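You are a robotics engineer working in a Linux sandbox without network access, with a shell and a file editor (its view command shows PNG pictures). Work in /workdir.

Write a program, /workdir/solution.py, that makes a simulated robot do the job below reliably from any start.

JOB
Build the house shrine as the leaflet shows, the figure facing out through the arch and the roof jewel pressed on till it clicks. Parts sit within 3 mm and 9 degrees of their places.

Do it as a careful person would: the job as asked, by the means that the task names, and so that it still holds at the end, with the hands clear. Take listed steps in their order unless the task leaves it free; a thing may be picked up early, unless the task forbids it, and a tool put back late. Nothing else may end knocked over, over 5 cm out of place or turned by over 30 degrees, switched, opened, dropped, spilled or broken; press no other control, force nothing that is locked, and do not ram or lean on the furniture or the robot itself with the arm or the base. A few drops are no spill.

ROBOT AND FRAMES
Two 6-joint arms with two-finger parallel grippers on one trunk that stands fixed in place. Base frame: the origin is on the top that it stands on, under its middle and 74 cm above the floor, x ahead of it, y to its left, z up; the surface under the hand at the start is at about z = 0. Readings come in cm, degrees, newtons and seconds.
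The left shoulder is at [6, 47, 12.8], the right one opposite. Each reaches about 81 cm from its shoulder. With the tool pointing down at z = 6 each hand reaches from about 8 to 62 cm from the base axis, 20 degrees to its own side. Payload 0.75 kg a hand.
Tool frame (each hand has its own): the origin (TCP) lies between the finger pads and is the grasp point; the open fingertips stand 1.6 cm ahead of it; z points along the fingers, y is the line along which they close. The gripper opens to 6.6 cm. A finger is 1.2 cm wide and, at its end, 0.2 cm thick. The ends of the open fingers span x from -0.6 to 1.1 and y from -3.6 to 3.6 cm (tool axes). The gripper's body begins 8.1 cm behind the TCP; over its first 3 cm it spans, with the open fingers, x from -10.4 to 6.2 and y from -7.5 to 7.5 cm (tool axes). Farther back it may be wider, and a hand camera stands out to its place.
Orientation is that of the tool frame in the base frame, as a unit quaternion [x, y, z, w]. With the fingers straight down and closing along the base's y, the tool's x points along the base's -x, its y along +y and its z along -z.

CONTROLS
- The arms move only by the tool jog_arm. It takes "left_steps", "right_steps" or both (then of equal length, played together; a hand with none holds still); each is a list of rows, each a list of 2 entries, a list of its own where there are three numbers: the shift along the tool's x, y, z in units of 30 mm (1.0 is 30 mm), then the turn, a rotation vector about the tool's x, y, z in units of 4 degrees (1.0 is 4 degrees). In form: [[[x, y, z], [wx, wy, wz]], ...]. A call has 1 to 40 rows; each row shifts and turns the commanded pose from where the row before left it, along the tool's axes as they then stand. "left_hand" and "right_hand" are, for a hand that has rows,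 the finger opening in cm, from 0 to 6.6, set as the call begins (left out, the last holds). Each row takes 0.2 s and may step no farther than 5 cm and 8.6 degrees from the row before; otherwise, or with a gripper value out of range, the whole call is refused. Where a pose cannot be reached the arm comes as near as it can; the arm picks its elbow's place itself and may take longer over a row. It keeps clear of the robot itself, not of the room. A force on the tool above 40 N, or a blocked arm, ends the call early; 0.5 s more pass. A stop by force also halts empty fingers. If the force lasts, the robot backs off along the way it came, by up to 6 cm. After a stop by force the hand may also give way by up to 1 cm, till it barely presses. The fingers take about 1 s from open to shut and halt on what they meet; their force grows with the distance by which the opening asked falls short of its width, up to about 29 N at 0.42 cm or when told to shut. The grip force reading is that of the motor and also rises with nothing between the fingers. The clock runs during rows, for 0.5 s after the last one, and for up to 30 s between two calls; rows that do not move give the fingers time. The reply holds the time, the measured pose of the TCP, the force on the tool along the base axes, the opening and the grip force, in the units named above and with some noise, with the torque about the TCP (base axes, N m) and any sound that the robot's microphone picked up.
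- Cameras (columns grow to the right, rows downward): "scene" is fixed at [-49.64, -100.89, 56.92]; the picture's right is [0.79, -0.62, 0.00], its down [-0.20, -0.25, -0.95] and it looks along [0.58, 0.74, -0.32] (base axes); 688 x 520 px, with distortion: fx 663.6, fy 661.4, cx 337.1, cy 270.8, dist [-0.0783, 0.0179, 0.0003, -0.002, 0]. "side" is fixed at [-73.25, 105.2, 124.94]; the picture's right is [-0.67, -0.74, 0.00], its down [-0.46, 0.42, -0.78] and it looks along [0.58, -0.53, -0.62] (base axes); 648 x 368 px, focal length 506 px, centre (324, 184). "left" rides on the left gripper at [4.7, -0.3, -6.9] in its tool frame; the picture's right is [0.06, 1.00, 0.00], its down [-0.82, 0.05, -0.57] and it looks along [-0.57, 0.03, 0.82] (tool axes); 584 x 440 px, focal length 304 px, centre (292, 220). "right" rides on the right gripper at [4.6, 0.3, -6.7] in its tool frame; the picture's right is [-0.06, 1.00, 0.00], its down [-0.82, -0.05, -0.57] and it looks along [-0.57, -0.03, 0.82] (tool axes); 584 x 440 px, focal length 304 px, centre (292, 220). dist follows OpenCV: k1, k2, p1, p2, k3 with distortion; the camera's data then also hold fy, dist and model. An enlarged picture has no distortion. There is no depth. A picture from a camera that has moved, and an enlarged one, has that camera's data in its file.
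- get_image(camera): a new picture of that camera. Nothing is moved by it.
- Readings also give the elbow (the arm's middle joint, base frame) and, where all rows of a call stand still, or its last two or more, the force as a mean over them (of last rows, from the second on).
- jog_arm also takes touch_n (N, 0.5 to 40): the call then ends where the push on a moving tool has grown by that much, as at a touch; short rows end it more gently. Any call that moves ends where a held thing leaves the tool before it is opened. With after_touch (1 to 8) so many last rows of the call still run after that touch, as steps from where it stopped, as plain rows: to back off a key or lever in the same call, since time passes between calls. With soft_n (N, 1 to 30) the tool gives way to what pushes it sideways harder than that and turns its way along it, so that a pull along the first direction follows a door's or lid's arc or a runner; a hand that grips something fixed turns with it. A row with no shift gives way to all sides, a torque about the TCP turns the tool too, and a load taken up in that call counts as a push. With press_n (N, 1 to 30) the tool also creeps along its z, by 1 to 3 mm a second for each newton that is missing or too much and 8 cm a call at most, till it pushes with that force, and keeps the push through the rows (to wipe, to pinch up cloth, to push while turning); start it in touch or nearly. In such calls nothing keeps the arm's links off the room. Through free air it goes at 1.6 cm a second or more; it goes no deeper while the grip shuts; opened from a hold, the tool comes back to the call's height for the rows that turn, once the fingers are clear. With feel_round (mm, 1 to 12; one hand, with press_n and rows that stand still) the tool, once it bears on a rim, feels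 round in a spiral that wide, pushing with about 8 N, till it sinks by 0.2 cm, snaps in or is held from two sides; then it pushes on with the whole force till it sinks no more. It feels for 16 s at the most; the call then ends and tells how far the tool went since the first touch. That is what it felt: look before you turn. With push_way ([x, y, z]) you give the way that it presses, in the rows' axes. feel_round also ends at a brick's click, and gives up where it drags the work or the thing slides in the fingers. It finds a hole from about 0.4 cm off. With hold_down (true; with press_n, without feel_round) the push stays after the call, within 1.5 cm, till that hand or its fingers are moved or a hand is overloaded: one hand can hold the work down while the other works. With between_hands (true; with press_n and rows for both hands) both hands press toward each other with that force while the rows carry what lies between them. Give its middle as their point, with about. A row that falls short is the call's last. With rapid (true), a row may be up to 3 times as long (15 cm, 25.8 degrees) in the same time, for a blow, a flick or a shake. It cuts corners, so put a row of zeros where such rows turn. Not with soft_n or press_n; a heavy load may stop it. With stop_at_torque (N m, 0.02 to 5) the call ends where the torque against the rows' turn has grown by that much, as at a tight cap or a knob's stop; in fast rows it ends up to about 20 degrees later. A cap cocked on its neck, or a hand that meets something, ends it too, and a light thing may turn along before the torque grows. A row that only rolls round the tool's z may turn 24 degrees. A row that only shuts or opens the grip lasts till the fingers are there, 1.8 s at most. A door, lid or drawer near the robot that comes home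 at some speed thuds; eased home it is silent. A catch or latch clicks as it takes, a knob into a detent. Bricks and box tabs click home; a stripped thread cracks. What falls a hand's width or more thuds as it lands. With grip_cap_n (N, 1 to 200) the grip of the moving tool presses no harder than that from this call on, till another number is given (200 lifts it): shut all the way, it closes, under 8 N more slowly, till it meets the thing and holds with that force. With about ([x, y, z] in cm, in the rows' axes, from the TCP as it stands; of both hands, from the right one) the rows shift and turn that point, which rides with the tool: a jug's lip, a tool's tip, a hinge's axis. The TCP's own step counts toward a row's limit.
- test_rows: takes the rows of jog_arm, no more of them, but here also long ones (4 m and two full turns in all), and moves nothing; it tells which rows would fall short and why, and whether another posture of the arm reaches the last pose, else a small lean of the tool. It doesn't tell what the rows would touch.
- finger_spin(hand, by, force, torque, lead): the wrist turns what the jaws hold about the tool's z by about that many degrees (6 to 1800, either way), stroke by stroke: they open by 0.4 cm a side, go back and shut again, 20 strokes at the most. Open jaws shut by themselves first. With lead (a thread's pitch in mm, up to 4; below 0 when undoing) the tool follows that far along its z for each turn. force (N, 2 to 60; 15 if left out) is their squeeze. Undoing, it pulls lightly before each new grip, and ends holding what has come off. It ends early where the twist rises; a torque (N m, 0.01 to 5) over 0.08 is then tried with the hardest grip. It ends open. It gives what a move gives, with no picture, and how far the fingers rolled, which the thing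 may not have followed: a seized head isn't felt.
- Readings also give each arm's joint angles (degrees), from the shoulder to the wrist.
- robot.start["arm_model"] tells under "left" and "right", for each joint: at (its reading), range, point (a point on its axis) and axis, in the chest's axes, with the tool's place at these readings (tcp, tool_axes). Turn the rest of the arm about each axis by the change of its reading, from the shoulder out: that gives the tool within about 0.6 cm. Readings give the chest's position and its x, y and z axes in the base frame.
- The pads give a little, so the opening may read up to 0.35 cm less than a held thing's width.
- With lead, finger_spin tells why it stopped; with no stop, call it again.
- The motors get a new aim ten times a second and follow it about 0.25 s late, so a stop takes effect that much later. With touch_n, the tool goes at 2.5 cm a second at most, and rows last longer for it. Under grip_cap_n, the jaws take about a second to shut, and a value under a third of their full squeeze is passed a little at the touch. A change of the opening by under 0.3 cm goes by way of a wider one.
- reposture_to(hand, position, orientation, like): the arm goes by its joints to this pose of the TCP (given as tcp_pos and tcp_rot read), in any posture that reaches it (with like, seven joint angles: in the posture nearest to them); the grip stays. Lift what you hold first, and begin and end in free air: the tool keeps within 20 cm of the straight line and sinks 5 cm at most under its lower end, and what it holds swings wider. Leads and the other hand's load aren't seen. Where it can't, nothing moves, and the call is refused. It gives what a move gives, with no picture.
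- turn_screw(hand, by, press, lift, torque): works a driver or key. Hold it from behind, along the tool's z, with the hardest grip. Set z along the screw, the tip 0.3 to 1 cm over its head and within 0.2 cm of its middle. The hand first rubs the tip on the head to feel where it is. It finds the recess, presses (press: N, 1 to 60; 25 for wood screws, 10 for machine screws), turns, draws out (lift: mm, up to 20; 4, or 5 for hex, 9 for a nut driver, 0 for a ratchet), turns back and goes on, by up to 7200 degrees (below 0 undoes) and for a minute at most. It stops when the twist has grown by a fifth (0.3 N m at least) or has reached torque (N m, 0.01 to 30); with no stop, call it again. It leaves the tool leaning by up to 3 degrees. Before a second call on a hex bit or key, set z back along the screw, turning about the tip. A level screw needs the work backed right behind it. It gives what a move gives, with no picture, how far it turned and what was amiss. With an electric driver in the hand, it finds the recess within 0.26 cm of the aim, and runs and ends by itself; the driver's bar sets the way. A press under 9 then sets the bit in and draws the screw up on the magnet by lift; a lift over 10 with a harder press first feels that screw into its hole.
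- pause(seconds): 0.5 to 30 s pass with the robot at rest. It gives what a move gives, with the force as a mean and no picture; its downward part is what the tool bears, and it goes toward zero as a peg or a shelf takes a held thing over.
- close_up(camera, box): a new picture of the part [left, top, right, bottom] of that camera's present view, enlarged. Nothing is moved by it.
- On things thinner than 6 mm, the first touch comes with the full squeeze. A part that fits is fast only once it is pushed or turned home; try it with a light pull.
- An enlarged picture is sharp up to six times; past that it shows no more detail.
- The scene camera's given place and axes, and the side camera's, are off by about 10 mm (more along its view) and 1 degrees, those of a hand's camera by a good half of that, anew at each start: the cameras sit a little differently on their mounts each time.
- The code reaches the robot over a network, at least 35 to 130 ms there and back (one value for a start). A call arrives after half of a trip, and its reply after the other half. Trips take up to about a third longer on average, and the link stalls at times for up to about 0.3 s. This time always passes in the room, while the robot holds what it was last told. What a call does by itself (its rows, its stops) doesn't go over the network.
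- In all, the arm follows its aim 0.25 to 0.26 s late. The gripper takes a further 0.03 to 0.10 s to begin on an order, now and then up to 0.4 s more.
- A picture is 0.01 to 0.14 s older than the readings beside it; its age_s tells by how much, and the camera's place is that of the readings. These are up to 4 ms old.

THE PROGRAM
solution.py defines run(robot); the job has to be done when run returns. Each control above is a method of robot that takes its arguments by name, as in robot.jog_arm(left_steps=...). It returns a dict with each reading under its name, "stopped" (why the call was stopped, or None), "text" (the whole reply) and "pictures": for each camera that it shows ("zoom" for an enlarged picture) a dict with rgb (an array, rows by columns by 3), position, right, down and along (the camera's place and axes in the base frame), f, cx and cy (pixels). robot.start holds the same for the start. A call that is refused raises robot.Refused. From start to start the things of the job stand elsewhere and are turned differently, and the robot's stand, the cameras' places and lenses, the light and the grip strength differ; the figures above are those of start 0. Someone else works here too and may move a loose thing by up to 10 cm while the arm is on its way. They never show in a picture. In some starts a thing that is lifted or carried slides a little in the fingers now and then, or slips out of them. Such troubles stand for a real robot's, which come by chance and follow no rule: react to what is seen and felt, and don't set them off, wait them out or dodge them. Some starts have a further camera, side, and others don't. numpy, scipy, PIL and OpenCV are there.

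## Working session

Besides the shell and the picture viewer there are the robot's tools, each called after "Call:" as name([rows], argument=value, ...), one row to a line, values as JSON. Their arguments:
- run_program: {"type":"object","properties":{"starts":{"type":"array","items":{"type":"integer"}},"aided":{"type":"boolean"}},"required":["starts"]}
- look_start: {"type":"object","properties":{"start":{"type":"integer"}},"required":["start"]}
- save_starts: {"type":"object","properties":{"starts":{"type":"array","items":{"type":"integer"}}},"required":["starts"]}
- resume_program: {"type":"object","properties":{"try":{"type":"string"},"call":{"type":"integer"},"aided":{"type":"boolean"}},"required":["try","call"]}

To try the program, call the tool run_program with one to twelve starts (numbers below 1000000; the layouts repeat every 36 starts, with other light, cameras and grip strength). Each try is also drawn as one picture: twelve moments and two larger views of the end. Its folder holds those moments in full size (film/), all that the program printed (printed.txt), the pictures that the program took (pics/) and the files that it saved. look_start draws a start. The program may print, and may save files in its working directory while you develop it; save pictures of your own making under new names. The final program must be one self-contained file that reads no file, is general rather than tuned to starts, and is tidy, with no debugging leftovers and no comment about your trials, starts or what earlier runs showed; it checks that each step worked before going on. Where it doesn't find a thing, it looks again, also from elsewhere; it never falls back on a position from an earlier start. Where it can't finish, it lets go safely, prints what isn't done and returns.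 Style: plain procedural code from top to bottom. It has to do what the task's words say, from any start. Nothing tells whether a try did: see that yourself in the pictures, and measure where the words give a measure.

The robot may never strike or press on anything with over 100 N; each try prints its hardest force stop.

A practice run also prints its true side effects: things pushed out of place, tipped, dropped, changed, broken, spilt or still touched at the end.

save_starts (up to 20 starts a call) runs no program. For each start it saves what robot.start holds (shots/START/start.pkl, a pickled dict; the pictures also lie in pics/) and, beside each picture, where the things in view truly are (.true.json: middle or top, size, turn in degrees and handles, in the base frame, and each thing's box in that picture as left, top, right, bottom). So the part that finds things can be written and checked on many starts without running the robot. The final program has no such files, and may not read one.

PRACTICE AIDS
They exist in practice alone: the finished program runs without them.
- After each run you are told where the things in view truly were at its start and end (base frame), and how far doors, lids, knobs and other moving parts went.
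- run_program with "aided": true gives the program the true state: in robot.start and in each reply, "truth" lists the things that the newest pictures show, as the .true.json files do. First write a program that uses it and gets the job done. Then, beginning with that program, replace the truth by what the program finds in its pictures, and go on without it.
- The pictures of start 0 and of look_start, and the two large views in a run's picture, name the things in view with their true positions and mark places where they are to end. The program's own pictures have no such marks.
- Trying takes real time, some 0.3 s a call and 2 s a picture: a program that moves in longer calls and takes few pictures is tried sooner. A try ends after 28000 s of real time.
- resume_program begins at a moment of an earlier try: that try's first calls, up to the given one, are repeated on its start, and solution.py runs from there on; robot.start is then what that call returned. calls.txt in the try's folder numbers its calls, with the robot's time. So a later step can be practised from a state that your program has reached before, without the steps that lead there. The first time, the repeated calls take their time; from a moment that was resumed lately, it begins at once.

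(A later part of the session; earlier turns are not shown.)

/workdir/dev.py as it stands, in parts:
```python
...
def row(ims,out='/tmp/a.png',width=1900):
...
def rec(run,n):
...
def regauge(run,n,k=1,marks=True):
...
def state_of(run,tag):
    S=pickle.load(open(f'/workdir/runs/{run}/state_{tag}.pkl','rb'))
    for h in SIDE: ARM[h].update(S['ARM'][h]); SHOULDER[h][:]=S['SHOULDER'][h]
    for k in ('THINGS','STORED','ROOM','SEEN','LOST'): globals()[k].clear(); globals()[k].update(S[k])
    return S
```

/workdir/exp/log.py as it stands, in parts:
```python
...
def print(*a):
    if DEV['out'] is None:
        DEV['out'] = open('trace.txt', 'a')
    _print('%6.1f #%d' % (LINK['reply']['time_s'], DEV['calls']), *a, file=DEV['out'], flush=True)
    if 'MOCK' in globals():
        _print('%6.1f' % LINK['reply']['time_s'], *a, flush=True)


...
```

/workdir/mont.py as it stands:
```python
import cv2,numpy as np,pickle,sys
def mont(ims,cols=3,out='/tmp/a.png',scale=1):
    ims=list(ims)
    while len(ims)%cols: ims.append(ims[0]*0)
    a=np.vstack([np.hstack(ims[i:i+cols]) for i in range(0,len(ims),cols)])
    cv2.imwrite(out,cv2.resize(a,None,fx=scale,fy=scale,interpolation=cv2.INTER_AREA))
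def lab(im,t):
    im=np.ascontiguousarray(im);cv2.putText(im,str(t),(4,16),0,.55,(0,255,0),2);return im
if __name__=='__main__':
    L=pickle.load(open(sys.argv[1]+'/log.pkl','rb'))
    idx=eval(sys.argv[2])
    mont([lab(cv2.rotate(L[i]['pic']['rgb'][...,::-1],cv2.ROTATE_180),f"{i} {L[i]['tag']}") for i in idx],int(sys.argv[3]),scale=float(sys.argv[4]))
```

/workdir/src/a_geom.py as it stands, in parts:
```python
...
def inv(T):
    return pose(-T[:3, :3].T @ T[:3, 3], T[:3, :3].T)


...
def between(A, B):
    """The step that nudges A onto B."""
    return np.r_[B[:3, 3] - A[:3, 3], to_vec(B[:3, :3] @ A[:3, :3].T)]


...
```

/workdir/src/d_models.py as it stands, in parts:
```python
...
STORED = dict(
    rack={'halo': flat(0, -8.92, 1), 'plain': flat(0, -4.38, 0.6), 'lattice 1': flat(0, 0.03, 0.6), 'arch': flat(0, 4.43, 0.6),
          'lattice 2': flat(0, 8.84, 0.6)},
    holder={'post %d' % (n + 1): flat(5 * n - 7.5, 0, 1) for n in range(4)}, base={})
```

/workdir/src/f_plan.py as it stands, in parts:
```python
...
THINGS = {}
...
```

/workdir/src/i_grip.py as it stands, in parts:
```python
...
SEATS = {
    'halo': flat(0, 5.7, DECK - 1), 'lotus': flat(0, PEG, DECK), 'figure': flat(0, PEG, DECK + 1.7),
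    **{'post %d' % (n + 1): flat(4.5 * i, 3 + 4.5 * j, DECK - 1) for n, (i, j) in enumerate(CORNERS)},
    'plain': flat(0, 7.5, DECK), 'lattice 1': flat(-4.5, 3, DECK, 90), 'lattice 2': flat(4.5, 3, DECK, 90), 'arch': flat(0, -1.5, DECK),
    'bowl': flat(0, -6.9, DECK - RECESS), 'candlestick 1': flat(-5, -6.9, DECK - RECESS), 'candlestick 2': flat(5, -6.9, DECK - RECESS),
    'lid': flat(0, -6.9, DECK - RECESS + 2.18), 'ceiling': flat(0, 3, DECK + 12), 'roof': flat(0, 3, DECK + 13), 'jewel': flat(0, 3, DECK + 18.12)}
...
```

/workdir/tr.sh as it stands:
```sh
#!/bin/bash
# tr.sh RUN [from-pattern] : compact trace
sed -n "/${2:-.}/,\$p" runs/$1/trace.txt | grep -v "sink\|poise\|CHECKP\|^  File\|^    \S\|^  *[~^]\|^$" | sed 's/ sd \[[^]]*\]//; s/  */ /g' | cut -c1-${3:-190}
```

```bash
cd /workdir && ls runs/029_start1063/rec | grep bowl; cat > t.py <<'E'
from dev import *
ims=[]
for f in sorted(glob.glob('runs/029_start1063/rec/*bowl*'))[:3]:
    n=int(os.path.basename(f)[:3]);R,T,im=regauge('029_start1063',n);ims+=im;print([v['white'] for v in R['views']])
row(ims,width=1800)
E
python t.py; grep -h "examined" runs/02[459]_*/trace.txt | sed 's/.*examined //' | awk '{k=$1; n=NF; print k, $(n-2), $n}' | sort | awk '{a[$1]=a[$1]" "$2"/"$3} END{for(k in a) print k, a[k]}' | cut -c1-420
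```

```text
009_examine_bowl.pkl
013_examine_bowl.pkl
014_examine_bowl.pkl
015_examine_bowl.pkl
016_examine_bowl.pkl
017_examine_bowl.pkl
[array([126., 111.,  98.], dtype=float32), array([126., 111.,  98.], dtype=float32)]
[array([126., 111.,  98.], dtype=float32), array([126., 111.,  98.], dtype=float32)]
[array([126., 111.,  98.], dtype=float32), array([126., 111.,  98.], dtype=float32)]
figure  0.10/0.05 0.67/0.37 0.71/0.34 0.71/0.37 0.73/0.31 0.73/0.40 0.74/0.29 0.74/0.32 0.74/0.34 0.74/0.35 0.74/0.36 0.74/0.37 0.74/0.41 0.75/0.31 0.75/0.38 0.76/0.34 0.76/0.37 0.76/0.37 0.76/0.38 0.77/0.32 0.77/0.34 0.77/0.35 0.77/0.38 0.78/0.32 0.78/0.40 0.78/0.43 0.78/0.46 0.79/0.33 0.79/0.36 0.79/0.37 0.79/0.37 0.79/0.43 0.79/0.43 0.79/0.46 0.80/0.51 0.81/0.35 0.82/0.40 0.83/0.35 0.83/0.39 0.84/0.41
base  0.17/0.03 0.18/0.03 0.26/0.05 0.28/0.07 0.36/0.06 0.36/0.13 0.48/0.07 0.50/0.14 0.53/0.31 0.57/0.25 0.64/0.20 0.64/0.23 0.80/0.50 0.82/0.43 0.83/0.46 0.83/0.58 0.84/0.50 0.86/0.40 0.88/0.45 0.88/0.53 0.88/0.63 0.88/0.63 0.89/0.47 0.89/0.50 0.90/0.49 0.90/0.51 0.91/0.42 0.91/0.46 0.91/0.56 0.91/0.66 0.91/0.67 0.92/0.53 0.92/0.61 0.93/0.50 0.93/0.61 0.93/0.62 0.93/0.70 0.94/0.59 0.94/0.81 0.95/0.57 0.95/0.67 0.95
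lid  0.84/0.63 0.86/0.58 0.86/0.77 0.86/0.81 0.87/0.71 0.87/0.77 0.87/0.77 0.88/0.54 0.88/0.57 0.88/0.57 0.89/0.74 0.89/0.76 0.90/0.68 0.91/0.67 0.91/0.83 0.92/0.52 0.92/0.70 0.92/0.79 0.92/0.81 0.92/0.82 0.95/0.75
lotus  0.24/0.15 0.85/0.42 0.85/0.58 0.85/0.60 0.85/0.71 0.86/0.55 0.87/0.58 0.88/0.57 0.89/0.41 0.89/0.56 0.90/0.50 0.90/0.53 0.90/0.60 0.91/0.43 0.91/0.52 0.91/0.62 0.92/0.38 0.92/0.57 0.92/0.59 0.92/0.62 0.92/0.66 0.94/0.60 0.95/0.50
jewel  0.62/0.43 0.62/0.48 0.72/0.47 0.78/0.59 0.89/0.65 0.90/0.59 0.90/0.62 0.91/0.74 0.92/0.49 0.93/0.51 0.93/0.66 0.93/0.67 0.93/0.71 0.94/0.64 0.94/0.69 0.94/0.74 0.94/0.76 0.95/0.57 0.95/0.58 0.95/0.66 0.95/0.76 0.96/0.63 0.96/0.64 0.96/0.64 0.96/0.67 0.96/0.69 0.96/0.70 0.96/0.80 0.97/0.62 0.98/0.64 0.98/0.69 0.98/0.73 0.99/0.54 0.99/0.58 0.99/0.62 0.99/0.74 1.00/0.75 1.00/0.75
leaflet  0.75/0.00 0.83/0.00 0.86/0.00 0.87/0.00 0.88/0.00 0.92/0.00 0.92/0.00 0.93/0.00 0.93/0.00 0.95/0.00 0.95/0.00 0.96/0.00 0.96/0.00 0.97/0.00 0.98/0.00 0.98/0.00 0.98/0.00 0.98/0.00 0.99/0.00 1.00/0.00 1.00/0.00
candlestick  0.91/0.52 0.92/0.49 0.93/0.53 0.94/0.49 0.94/0.52 0.95/0.38 0.95/0.42 0.95/0.47 0.95/0.49 0.95/0.52 0.95/0.56 0.95/0.62 0.95/0.64 0.95/0.65 0.96/0.40 0.96/0.43 0.96/0.50 0.96/0.50 0.96/0.50 0.96/0.53 0.96/0.53 0.96/0.61 0.96/0.66 0.96/0.69 0.96/0.69 0.97/0.47 0.97/0.47 0.97/0.50 0.97/0.57 0.97/0.58 0.97/0.59 0.97/0.61 0.97/0.66 0.97/0.68 0.98/0.34 0.98/0.50 0.98/0.66 0.99/0.56 0.99/0.62 0.99/0.67 0.99/0.
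holder  0.87/0.44 0.87/0.45 0.87/0.54 0.88/0.50 0.88/0.57 0.88/0.59 0.88/0.63 0.88/0.70 0.89/0.63 0.90/0.61 0.91/0.52 0.91/0.54 0.91/0.61 0.92/0.56 0.92/0.63 0.92/0.64 0.93/0.59 0.94/0.58 0.95/0.54 0.95/0.68 0.96/0.57
roof  0.69/0.26 0.74/0.23 0.75/0.22 0.76/0.24 0.76/0.34 0.77/0.28 0.77/0.35 0.78/0.25 0.79/0.34 0.79/0.35 0.80/0.32 0.81/0.20 0.81/0.27 0.81/0.28 0.81/0.35 0.81/0.44 0.82/0.29 0.82/0.36 0.82/0.37 0.82/0.42 0.83/0.32 0.84/0.29
bowl  0.09/0.08 0.10/0.06 0.12/0.10 0.13/0.06 0.13/0.08 0.15/0.13 0.85/0.37 0.86/0.30 0.87/0.36 0.87/0.38 0.87/0.42 0.89/0.31 0.90/0.34 0.90/0.48 0.91/0.37 0.91/0.47 0.91/0.47 0.93/0.38 0.93/0.38 0.95/0.41 0.95/0.49 0.95/0.50 0.95/0.54 0.95/0.56 0.96/0.35 0.96/0.55 0.96/0.57 0.98/0.08 0.99/0.41 0.99/0.43
rack  0.36/0.18 0.65/0.50 0.67/0.50 0.69/0.55 0.70/0.46 0.70/0.49 0.70/0.51 0.70/0.54 0.71/0.42 0.71/0.55 0.72/0.53 0.72/0.56 0.73/0.49 0.73/0.60 0.74/0.46 0.76/0.49 0.77/0.50 0.79/0.57 0.80/0.49 0.80/0.70 0.82/0.55 0.82/0.59
ceiling  0.84/0.69 0.84/0.76 0.88/0.59 0.89/0.51 0.90/0.70 0.92/0.76 0.92/0.78 0.93/0.70 0.94/0.69 0.94/0.72 0.95/0.68 0.95/0.75 0.95/0.75 0.96/0.73 0.97/0.56 0.97/0.71 0.97/0.73 0.97/0.84 0.99/0.61 0.99/0.62 0.99/0.64 0.99/0.69 0.99/0.74 1.00/0.73
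```

View /tmp/a.png

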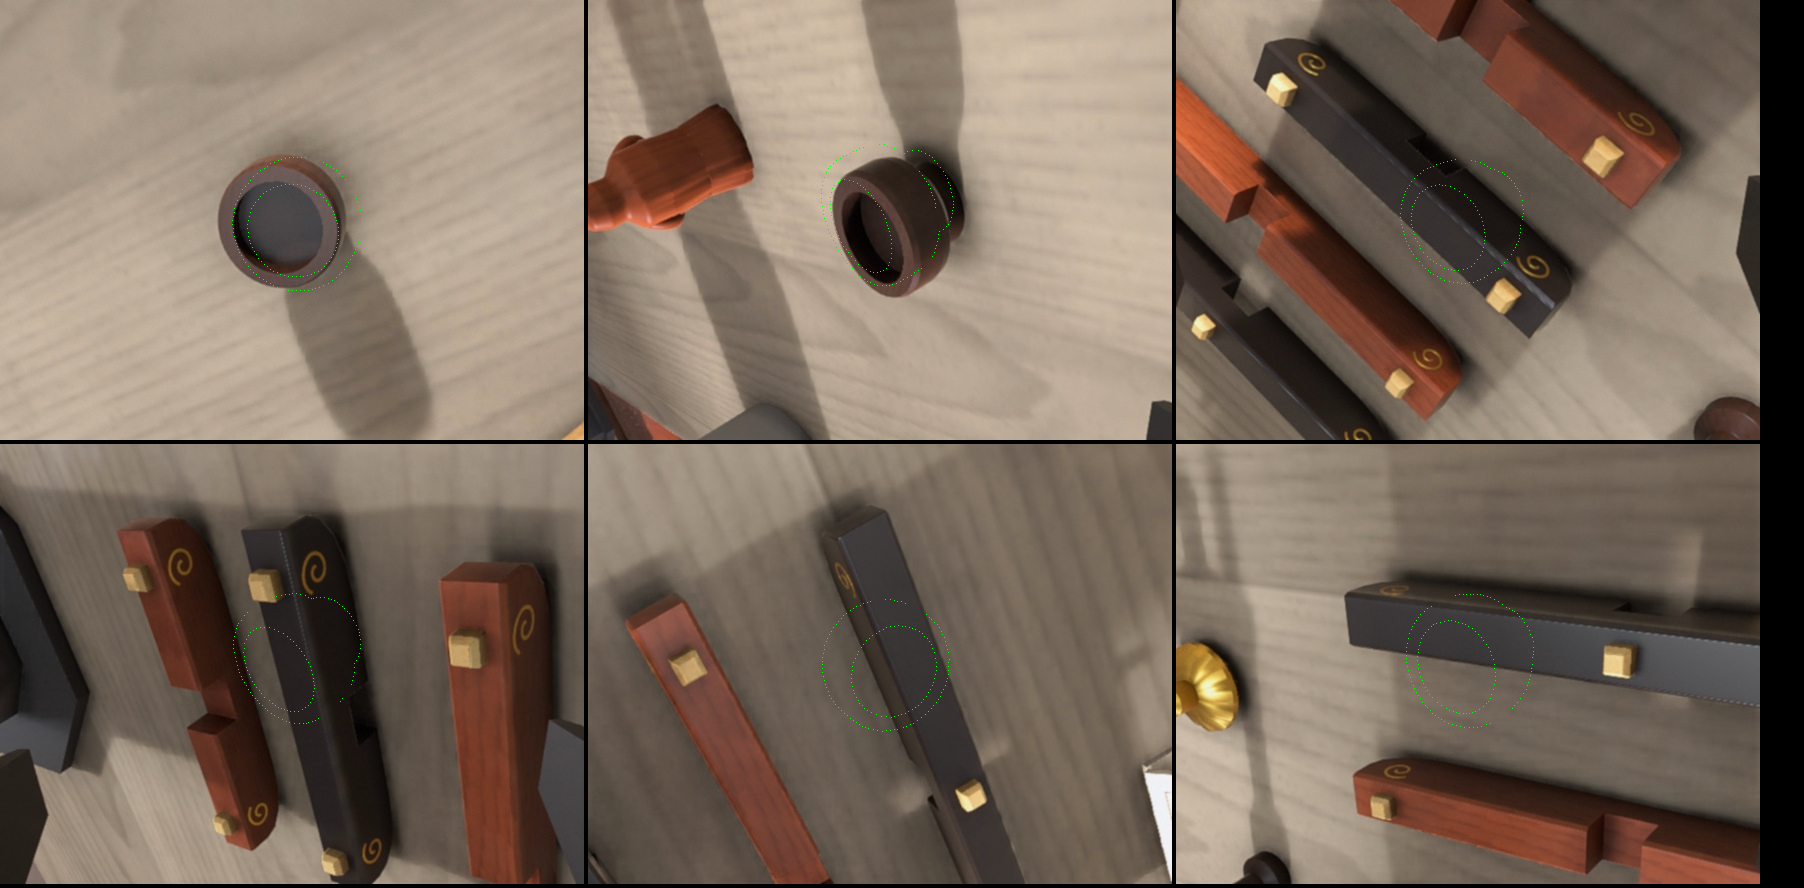

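View /workdir/runs/029_start1049/film.png

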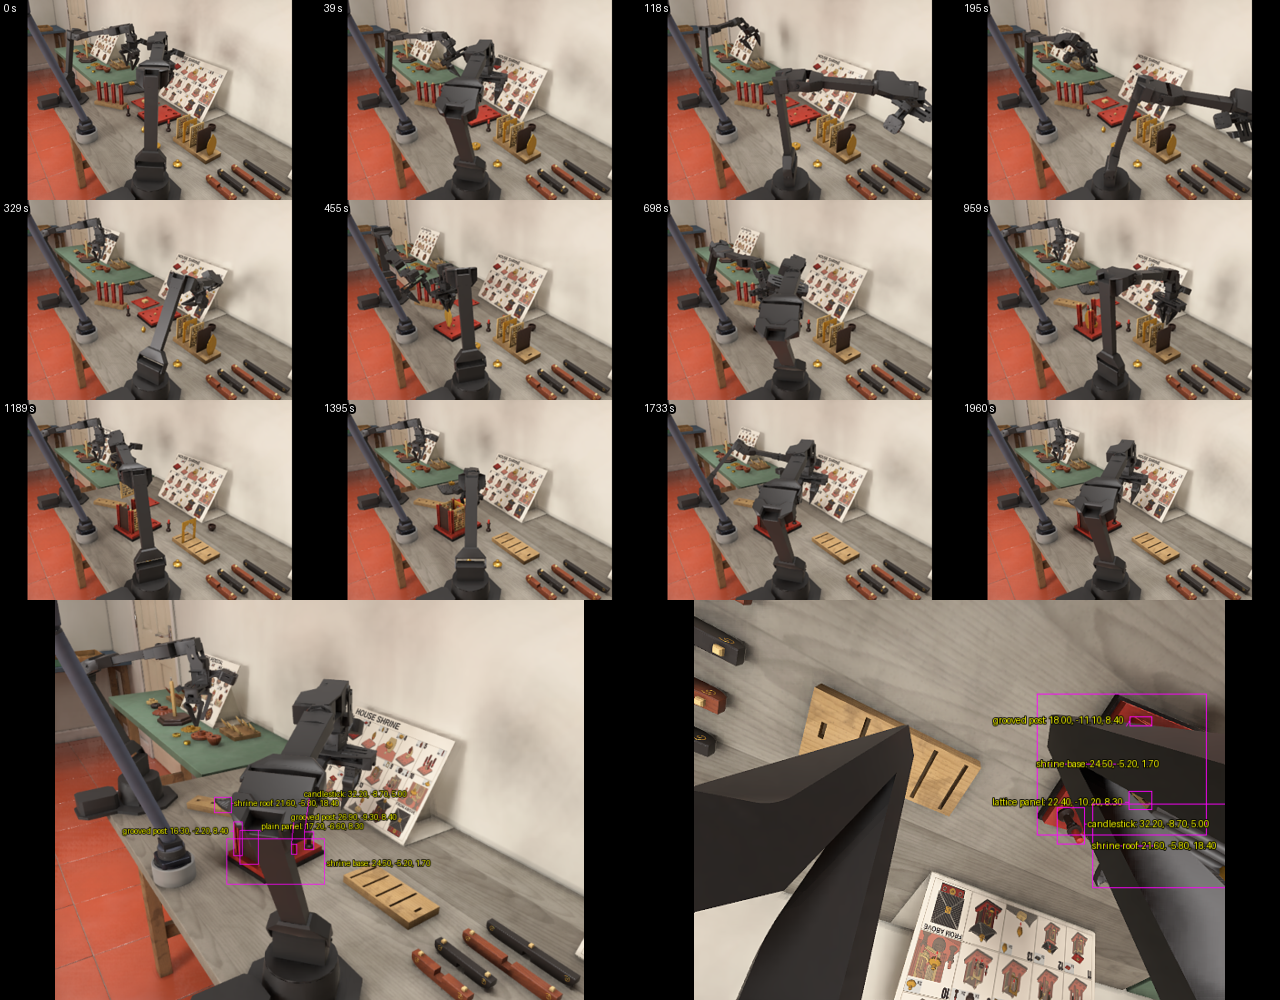

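```bash
cd /workdir && cat > t.py <<'E'
from dev import *
ims=[]
for s in (1046,1049,1051,1054,1057,1058,1071):
    run=f'029_start{s}'
    for kind in ('jewel','lid'):
        n=int(os.path.basename(sorted(glob.glob(f'runs/{run}/rec/*gauge_{kind}*'))[-1])[:3]);R=rec(run,n)
        v=R['views'][0];im=cv2.resize(v['img'][...,::-1],None,fx=.62,fy=.62,interpolation=cv2.INTER_AREA);cv2.putText(im,f'{s} {kind}',(4,16),0,.55,(0,255,0),1);ims.append(im)
    state_of(run,'jewel');B=inv(THINGS['base'])
    print(s,[(n,np.round(between(SEATS[n],STORED['base'][n])[:3],2).tolist()) for n in ('bowl','lid','ceiling','roof','jewel')])
row(ims,width=1500)
E
python t.py; ./tr.sh 029_start1046 "= plain" 210 | sed '/= lattice 1/,$d'; grep -h "??" runs/029_*/trace.txt | cut -c1-400
```

```text
1046 [('bowl', [-0.04, 0.02, -0.02]), ('lid', [-0.1, -0.02, -0.03]), ('ceiling', [0.02, 0.01, 0.01]), ('roof', [0.02, 0.0, 0.0]), ('jewel', [0.05, 0.02, 0.02])]
1049 [('bowl', [0.06, -0.04, 0.01]), ('lid', [0.08, -0.02, -0.03]), ('ceiling', [-0.04, -0.03, 0.02]), ('roof', [-0.05, -0.02, 0.01]), ('jewel', [-0.04, -0.04, -0.04])]
1051 [('bowl', [-0.03, 0.06, 0.03]), ('lid', [0.0, 0.13, -0.01]), ('ceiling', [0.0, 0.04, 0.02]), ('roof', [0.02, 0.02, 0.06]), ('jewel', [-0.01, 0.04, 0.02])]
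1054 [('bowl', [0.05, -0.02, 0.01]), ('lid', [0.06, -0.0, -0.04]), ('ceiling', [-0.07, -0.04, 0.01]), ('roof', [-0.08, -0.06, 0.04]), ('jewel', [-0.09, -0.07, -0.01])]
1057 [('bowl', [0.0, 0.04, 0.02]), ('lid', [-0.01, 0.02, -0.01]), ('ceiling', [0.14, -0.05, 0.05]), ('roof', [0.25, -0.11, 0.02]), ('jewel', [0.3, -0.11, -0.03])]
1058 [('bowl', [-0.02, 0.0, -0.01]), ('lid', [-0.08, 0.02, -0.04]), ('ceiling', [0.02, -0.01, -0.02]), ('roof', [0.09, 0.01, 0.04]), ('jewel', [0.06, 0.04, -0.01])]
1071 [('bowl', [-0.04, 0.04, 0.02]), ('lid', [-0.06, 0.03, -0.01]), ('ceiling', [-0.01, 0.06, 0.01]), ('roof', [-0.05, 0.01, 0.01]), ('jewel', [-0.04, -0.0, 0.01])]
 937.4 #396 ===== plain
 950.8 #400 sight 52 plain right True share 0.65 suits 0.45 [ 0.22 0.06 -0.09 -0.05 0.06 -0.97]
 959.0 #405 grasped plain right gap 0.39 33.0 tilt 36
 975.0 #411 gauge 53 plain ++ OK 0.84 [0.85 0.83] moved [ 0.3 -0.13 -0.07 0.41 -1.26 0.58] off [ 0.45 -0.17 14.05 0.11 -1.77 1.55] [ 0.01 -0.01] [ 0.11 -0.11]
 991.0 #420 gauge 54 plain +++ OK 0.81 [0.84 0.8 0.76] moved [ 0.01 -0.02 -0.02 -0.03 0.02 0.06] off [-0.02 -0.06 13.01 0.3 0.45 -0.21] [ 0.02 -0.02] [ 0.06 -0.11]
 998.5 #424 gauge 55 plain ++ OK 0.81 [0.81 0.81] moved [-0. -0.01 0.04 -0.08 0.04 0.05] off [-0.06 -0.08 11.93 0.03 0.43 -0.1 ] [0.02 0.01] [-0.09 -0.05]
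1003.3 #426 >> feed_panel False
1003.3 #426 >> insert False
1005.1 #429 gauge 56 plain +- OK 0.86 [0.89 0.81] moved [ 0.24 0.1 0.1 0.47 -1.41 -0.28] off [-0.01 0.1 14.02 0.55 -0.97 -0.91] [ 0.01 -0.05] [ 0.07 -0.05]
1014.6 #436 gauge 57 plain ++ OK 0.92 [0.98 0.8 ] moved [ 0.01 -0.04 0.05 0.21 -0.01 0.18] off [ 0.05 -0.04 13.03 0.4 0.14 0.4 ] [0. 0.02] [ 0.08 -0.05]
1020.6 #440 gauge 58 plain ++ OK 0.88 [0.94 0.79] moved [ 0.45 0.01 0.03 -0.11 -2.39 -0.01] off [ 0.06 -0.08 11.94 -0.36 -1.71 -0.23] [ 0. -0.05] [ 0.1 -0.08]
1020.6 #440 >> feed_panel False
1020.6 #440 >> insert False
1029.2 #444 gauge 59 plain +- OK 0.78 [0.78 0.78] moved [ 0.39 -0.14 -0.12 -0.81 -0.37 0.38] off [ 0.53 -0.14 13.75 -1.13 -2.43 0.62] [ 0.02 -0.04] [ 0.07 -0.1 ]
1045.2 #453 gauge 60 plain ++- OK 0.82 [0.77 0.92 0.75] moved [-0.33 0.09 0.05 0.12 0.47 0.17] off [-0.41 0.06 13. 0.15 0.61 0.31] [ 0.05 -0.03] [ 0.08 -0.12]
1052.4 #457 gauge 61 plain ++ OK 0.83 [0.87 0.76] moved [ 0.28 -0.01 0.06 -0.06 -1.56 -0.08] off [-0.01 -0.08 11.97 -0.49 -1.23 -0.09] [0.03 0.06] [ 0.09 -0.07]
1058.7 #462 gauge 62 plain ++ OK 0.86 [0.87 0.83] moved [ 1.46 -0. 0.15 -0.25 -7.84 0.1 ] off [ 1.13 -0.3 11.6 -1.52 -7.96 0.43] [0.03 0.07] [ 0.03 -0.1 ]
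1058.7 #462 >> feed_panel False
1058.7 #462 >> insert False
1062.5 #465 gauge 63 plain +- OK 0.92 [0.94 0.88] moved [ 0.02 -0.01 0.05 0.18 -0.35 -0.4 ] off [ 1.16 -0.27 14.62 -1.08 -8.23 -0.92] [0.02 0.01] [ 0.05 -0.03]
1072.7 #473 gauge 64 plain +- OK 0.90 [0.91 0.9 ] moved [ 0.02 0. 0.02 0.06 -0.06 -0.1 ] off [-0.18 -0.11 12.84 0.1 0.05 -0.12] [ 0.01 -0.02] [ 0.11 -0.02]
1079.3 #477 gauge 65 plain +- OK 0.86 [0.84 0.9 ] moved [-0.01 -0.03 0.01 -0.05 0.13 -0.05] off [-0.06 -0.04 11.72 0.29 0.03 0.76] [0.03 0.07] [ 0.12 -0.05]
1083.0 #480 gauge 66 plain +- OK 0.85 [0.83 0.9 ] moved [-0.01 -0.02 0. -0.01 -0.01 -0.02] off [-0.07 -0.03 11.45 0.21 0.03 0.32] [0.03 0. ] [ 0.12 -0.08]
1087.9 #484 gauge 67 plain +- OK 0.88 [0.89 0.87] moved [ 0.04 0.05 -0.06 0.23 -0.16 -0.05] off [-0.04 -0.05 10.77 0.43 -0.13 0.48] [0.01 0.01] [ 0.14 -0.09]
1093.5 #488 gauge 68 plain ++ OK 0.93 [0.97 0.86] moved [-0.04 0.08 -0.08 0.11 0.17 -0.09] off [-0.09 0.04 8.52 -0.13 0.15 0.3 ] [ 0.01 -0.1 ] [ 0.13 -0.14]
1105.9 #494 >> feed_panel True
1112.2 #500 gauge 69 plain ++ OK 0.55 [0.55 0. ] moved [ 0. -0.04 -0.15 -0.14 -0.23 0.01] off [-0.07 0.12 -0.02 0.53 0.89 -0.32] [-0.28 0. ] [ 0.1 -0.03]
1112.2 #500 >> insert True
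1118.6 #505 gauge 70 plain ++ OK 0.75 [0.65 0.88] moved [-0.05 -0.01 0.12 0.61 -0.68 -1.23] off [-0.2 -0.03 0.14 0.61 -0.68 -1.25] [ 0.02 -0.01] [ 0.11 -0.01]
1118.6 #505 >> confirm True
 202.7 #66    ?? short ["right hand out of reach, approached as far as the arm can: row 1 (row 1: the arm can't take that pose from this posture; short by 0.7 cm and 3.0 degrees)"] [array([108., -17., 115.,   2., 115.,  49.]), array([-43., -58., 107.,  24., 131., 125.])]
 493.4 #181    ?? short ['left hand out of reach, approached as far as the arm can: row 3 (row 3: the arm would meet the other arm; short by 1.5 cm and 4.0 degrees)'] [array([ 93.,  46.,  41., -32.,  89., 135.]), array([ 68.,  22.,  89., -12.,  61.,  53.])]
```

View /tmp/a.png

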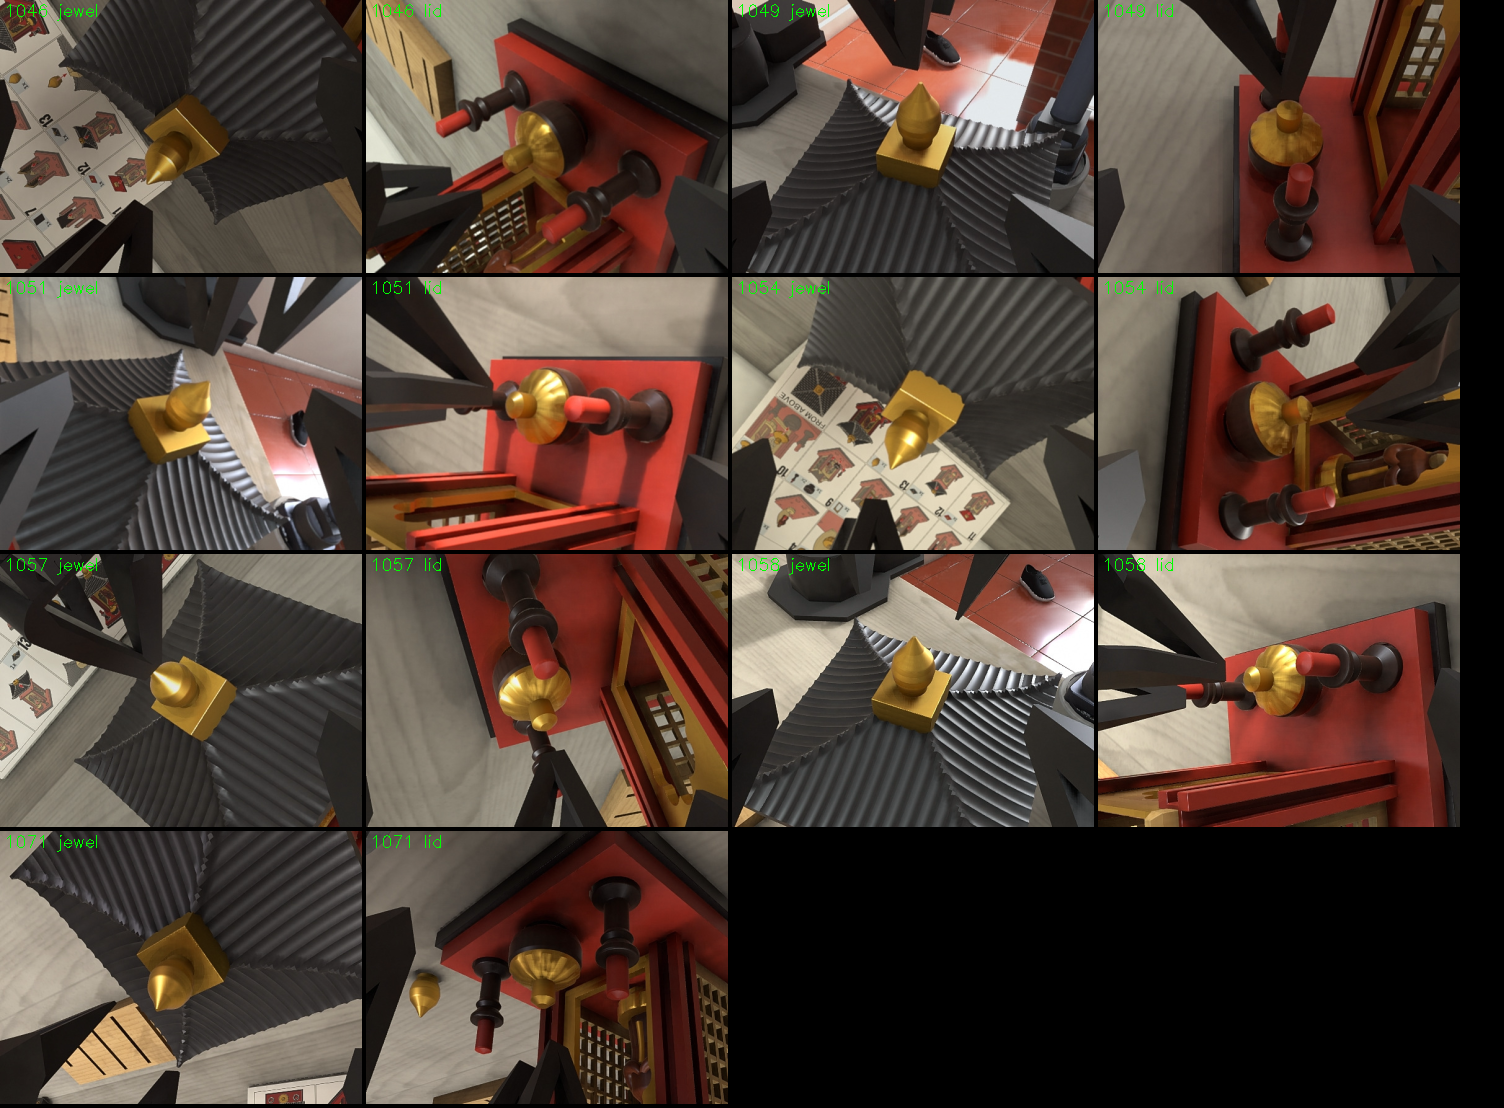

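```bash
cd /workdir; ls; wc -l src/*.py
```

```text
__pycache__
build.sh
dev.py
exp
layouts
layouts.py
mock.py
mont.py
pics
plan.py
runs
shots
show.py
solution.py
src
src_019
src_024
src_025
src_029
src_old
start0
t.py
t2.py
tools_truth.py
tr.sh
   132 src/a_geom.py
    63 src/b_kin.py
   304 src/c_vision.py
    89 src/d_models.py
   155 src/e_arm.py
   214 src/f_plan.py
   216 src/g_find.py
   102 src/h_learn.py
   199 src/i_grip.py
   288 src/j_handle.py
   260 src/k_build.py
    37 src/l_main.py
  2059 total
```

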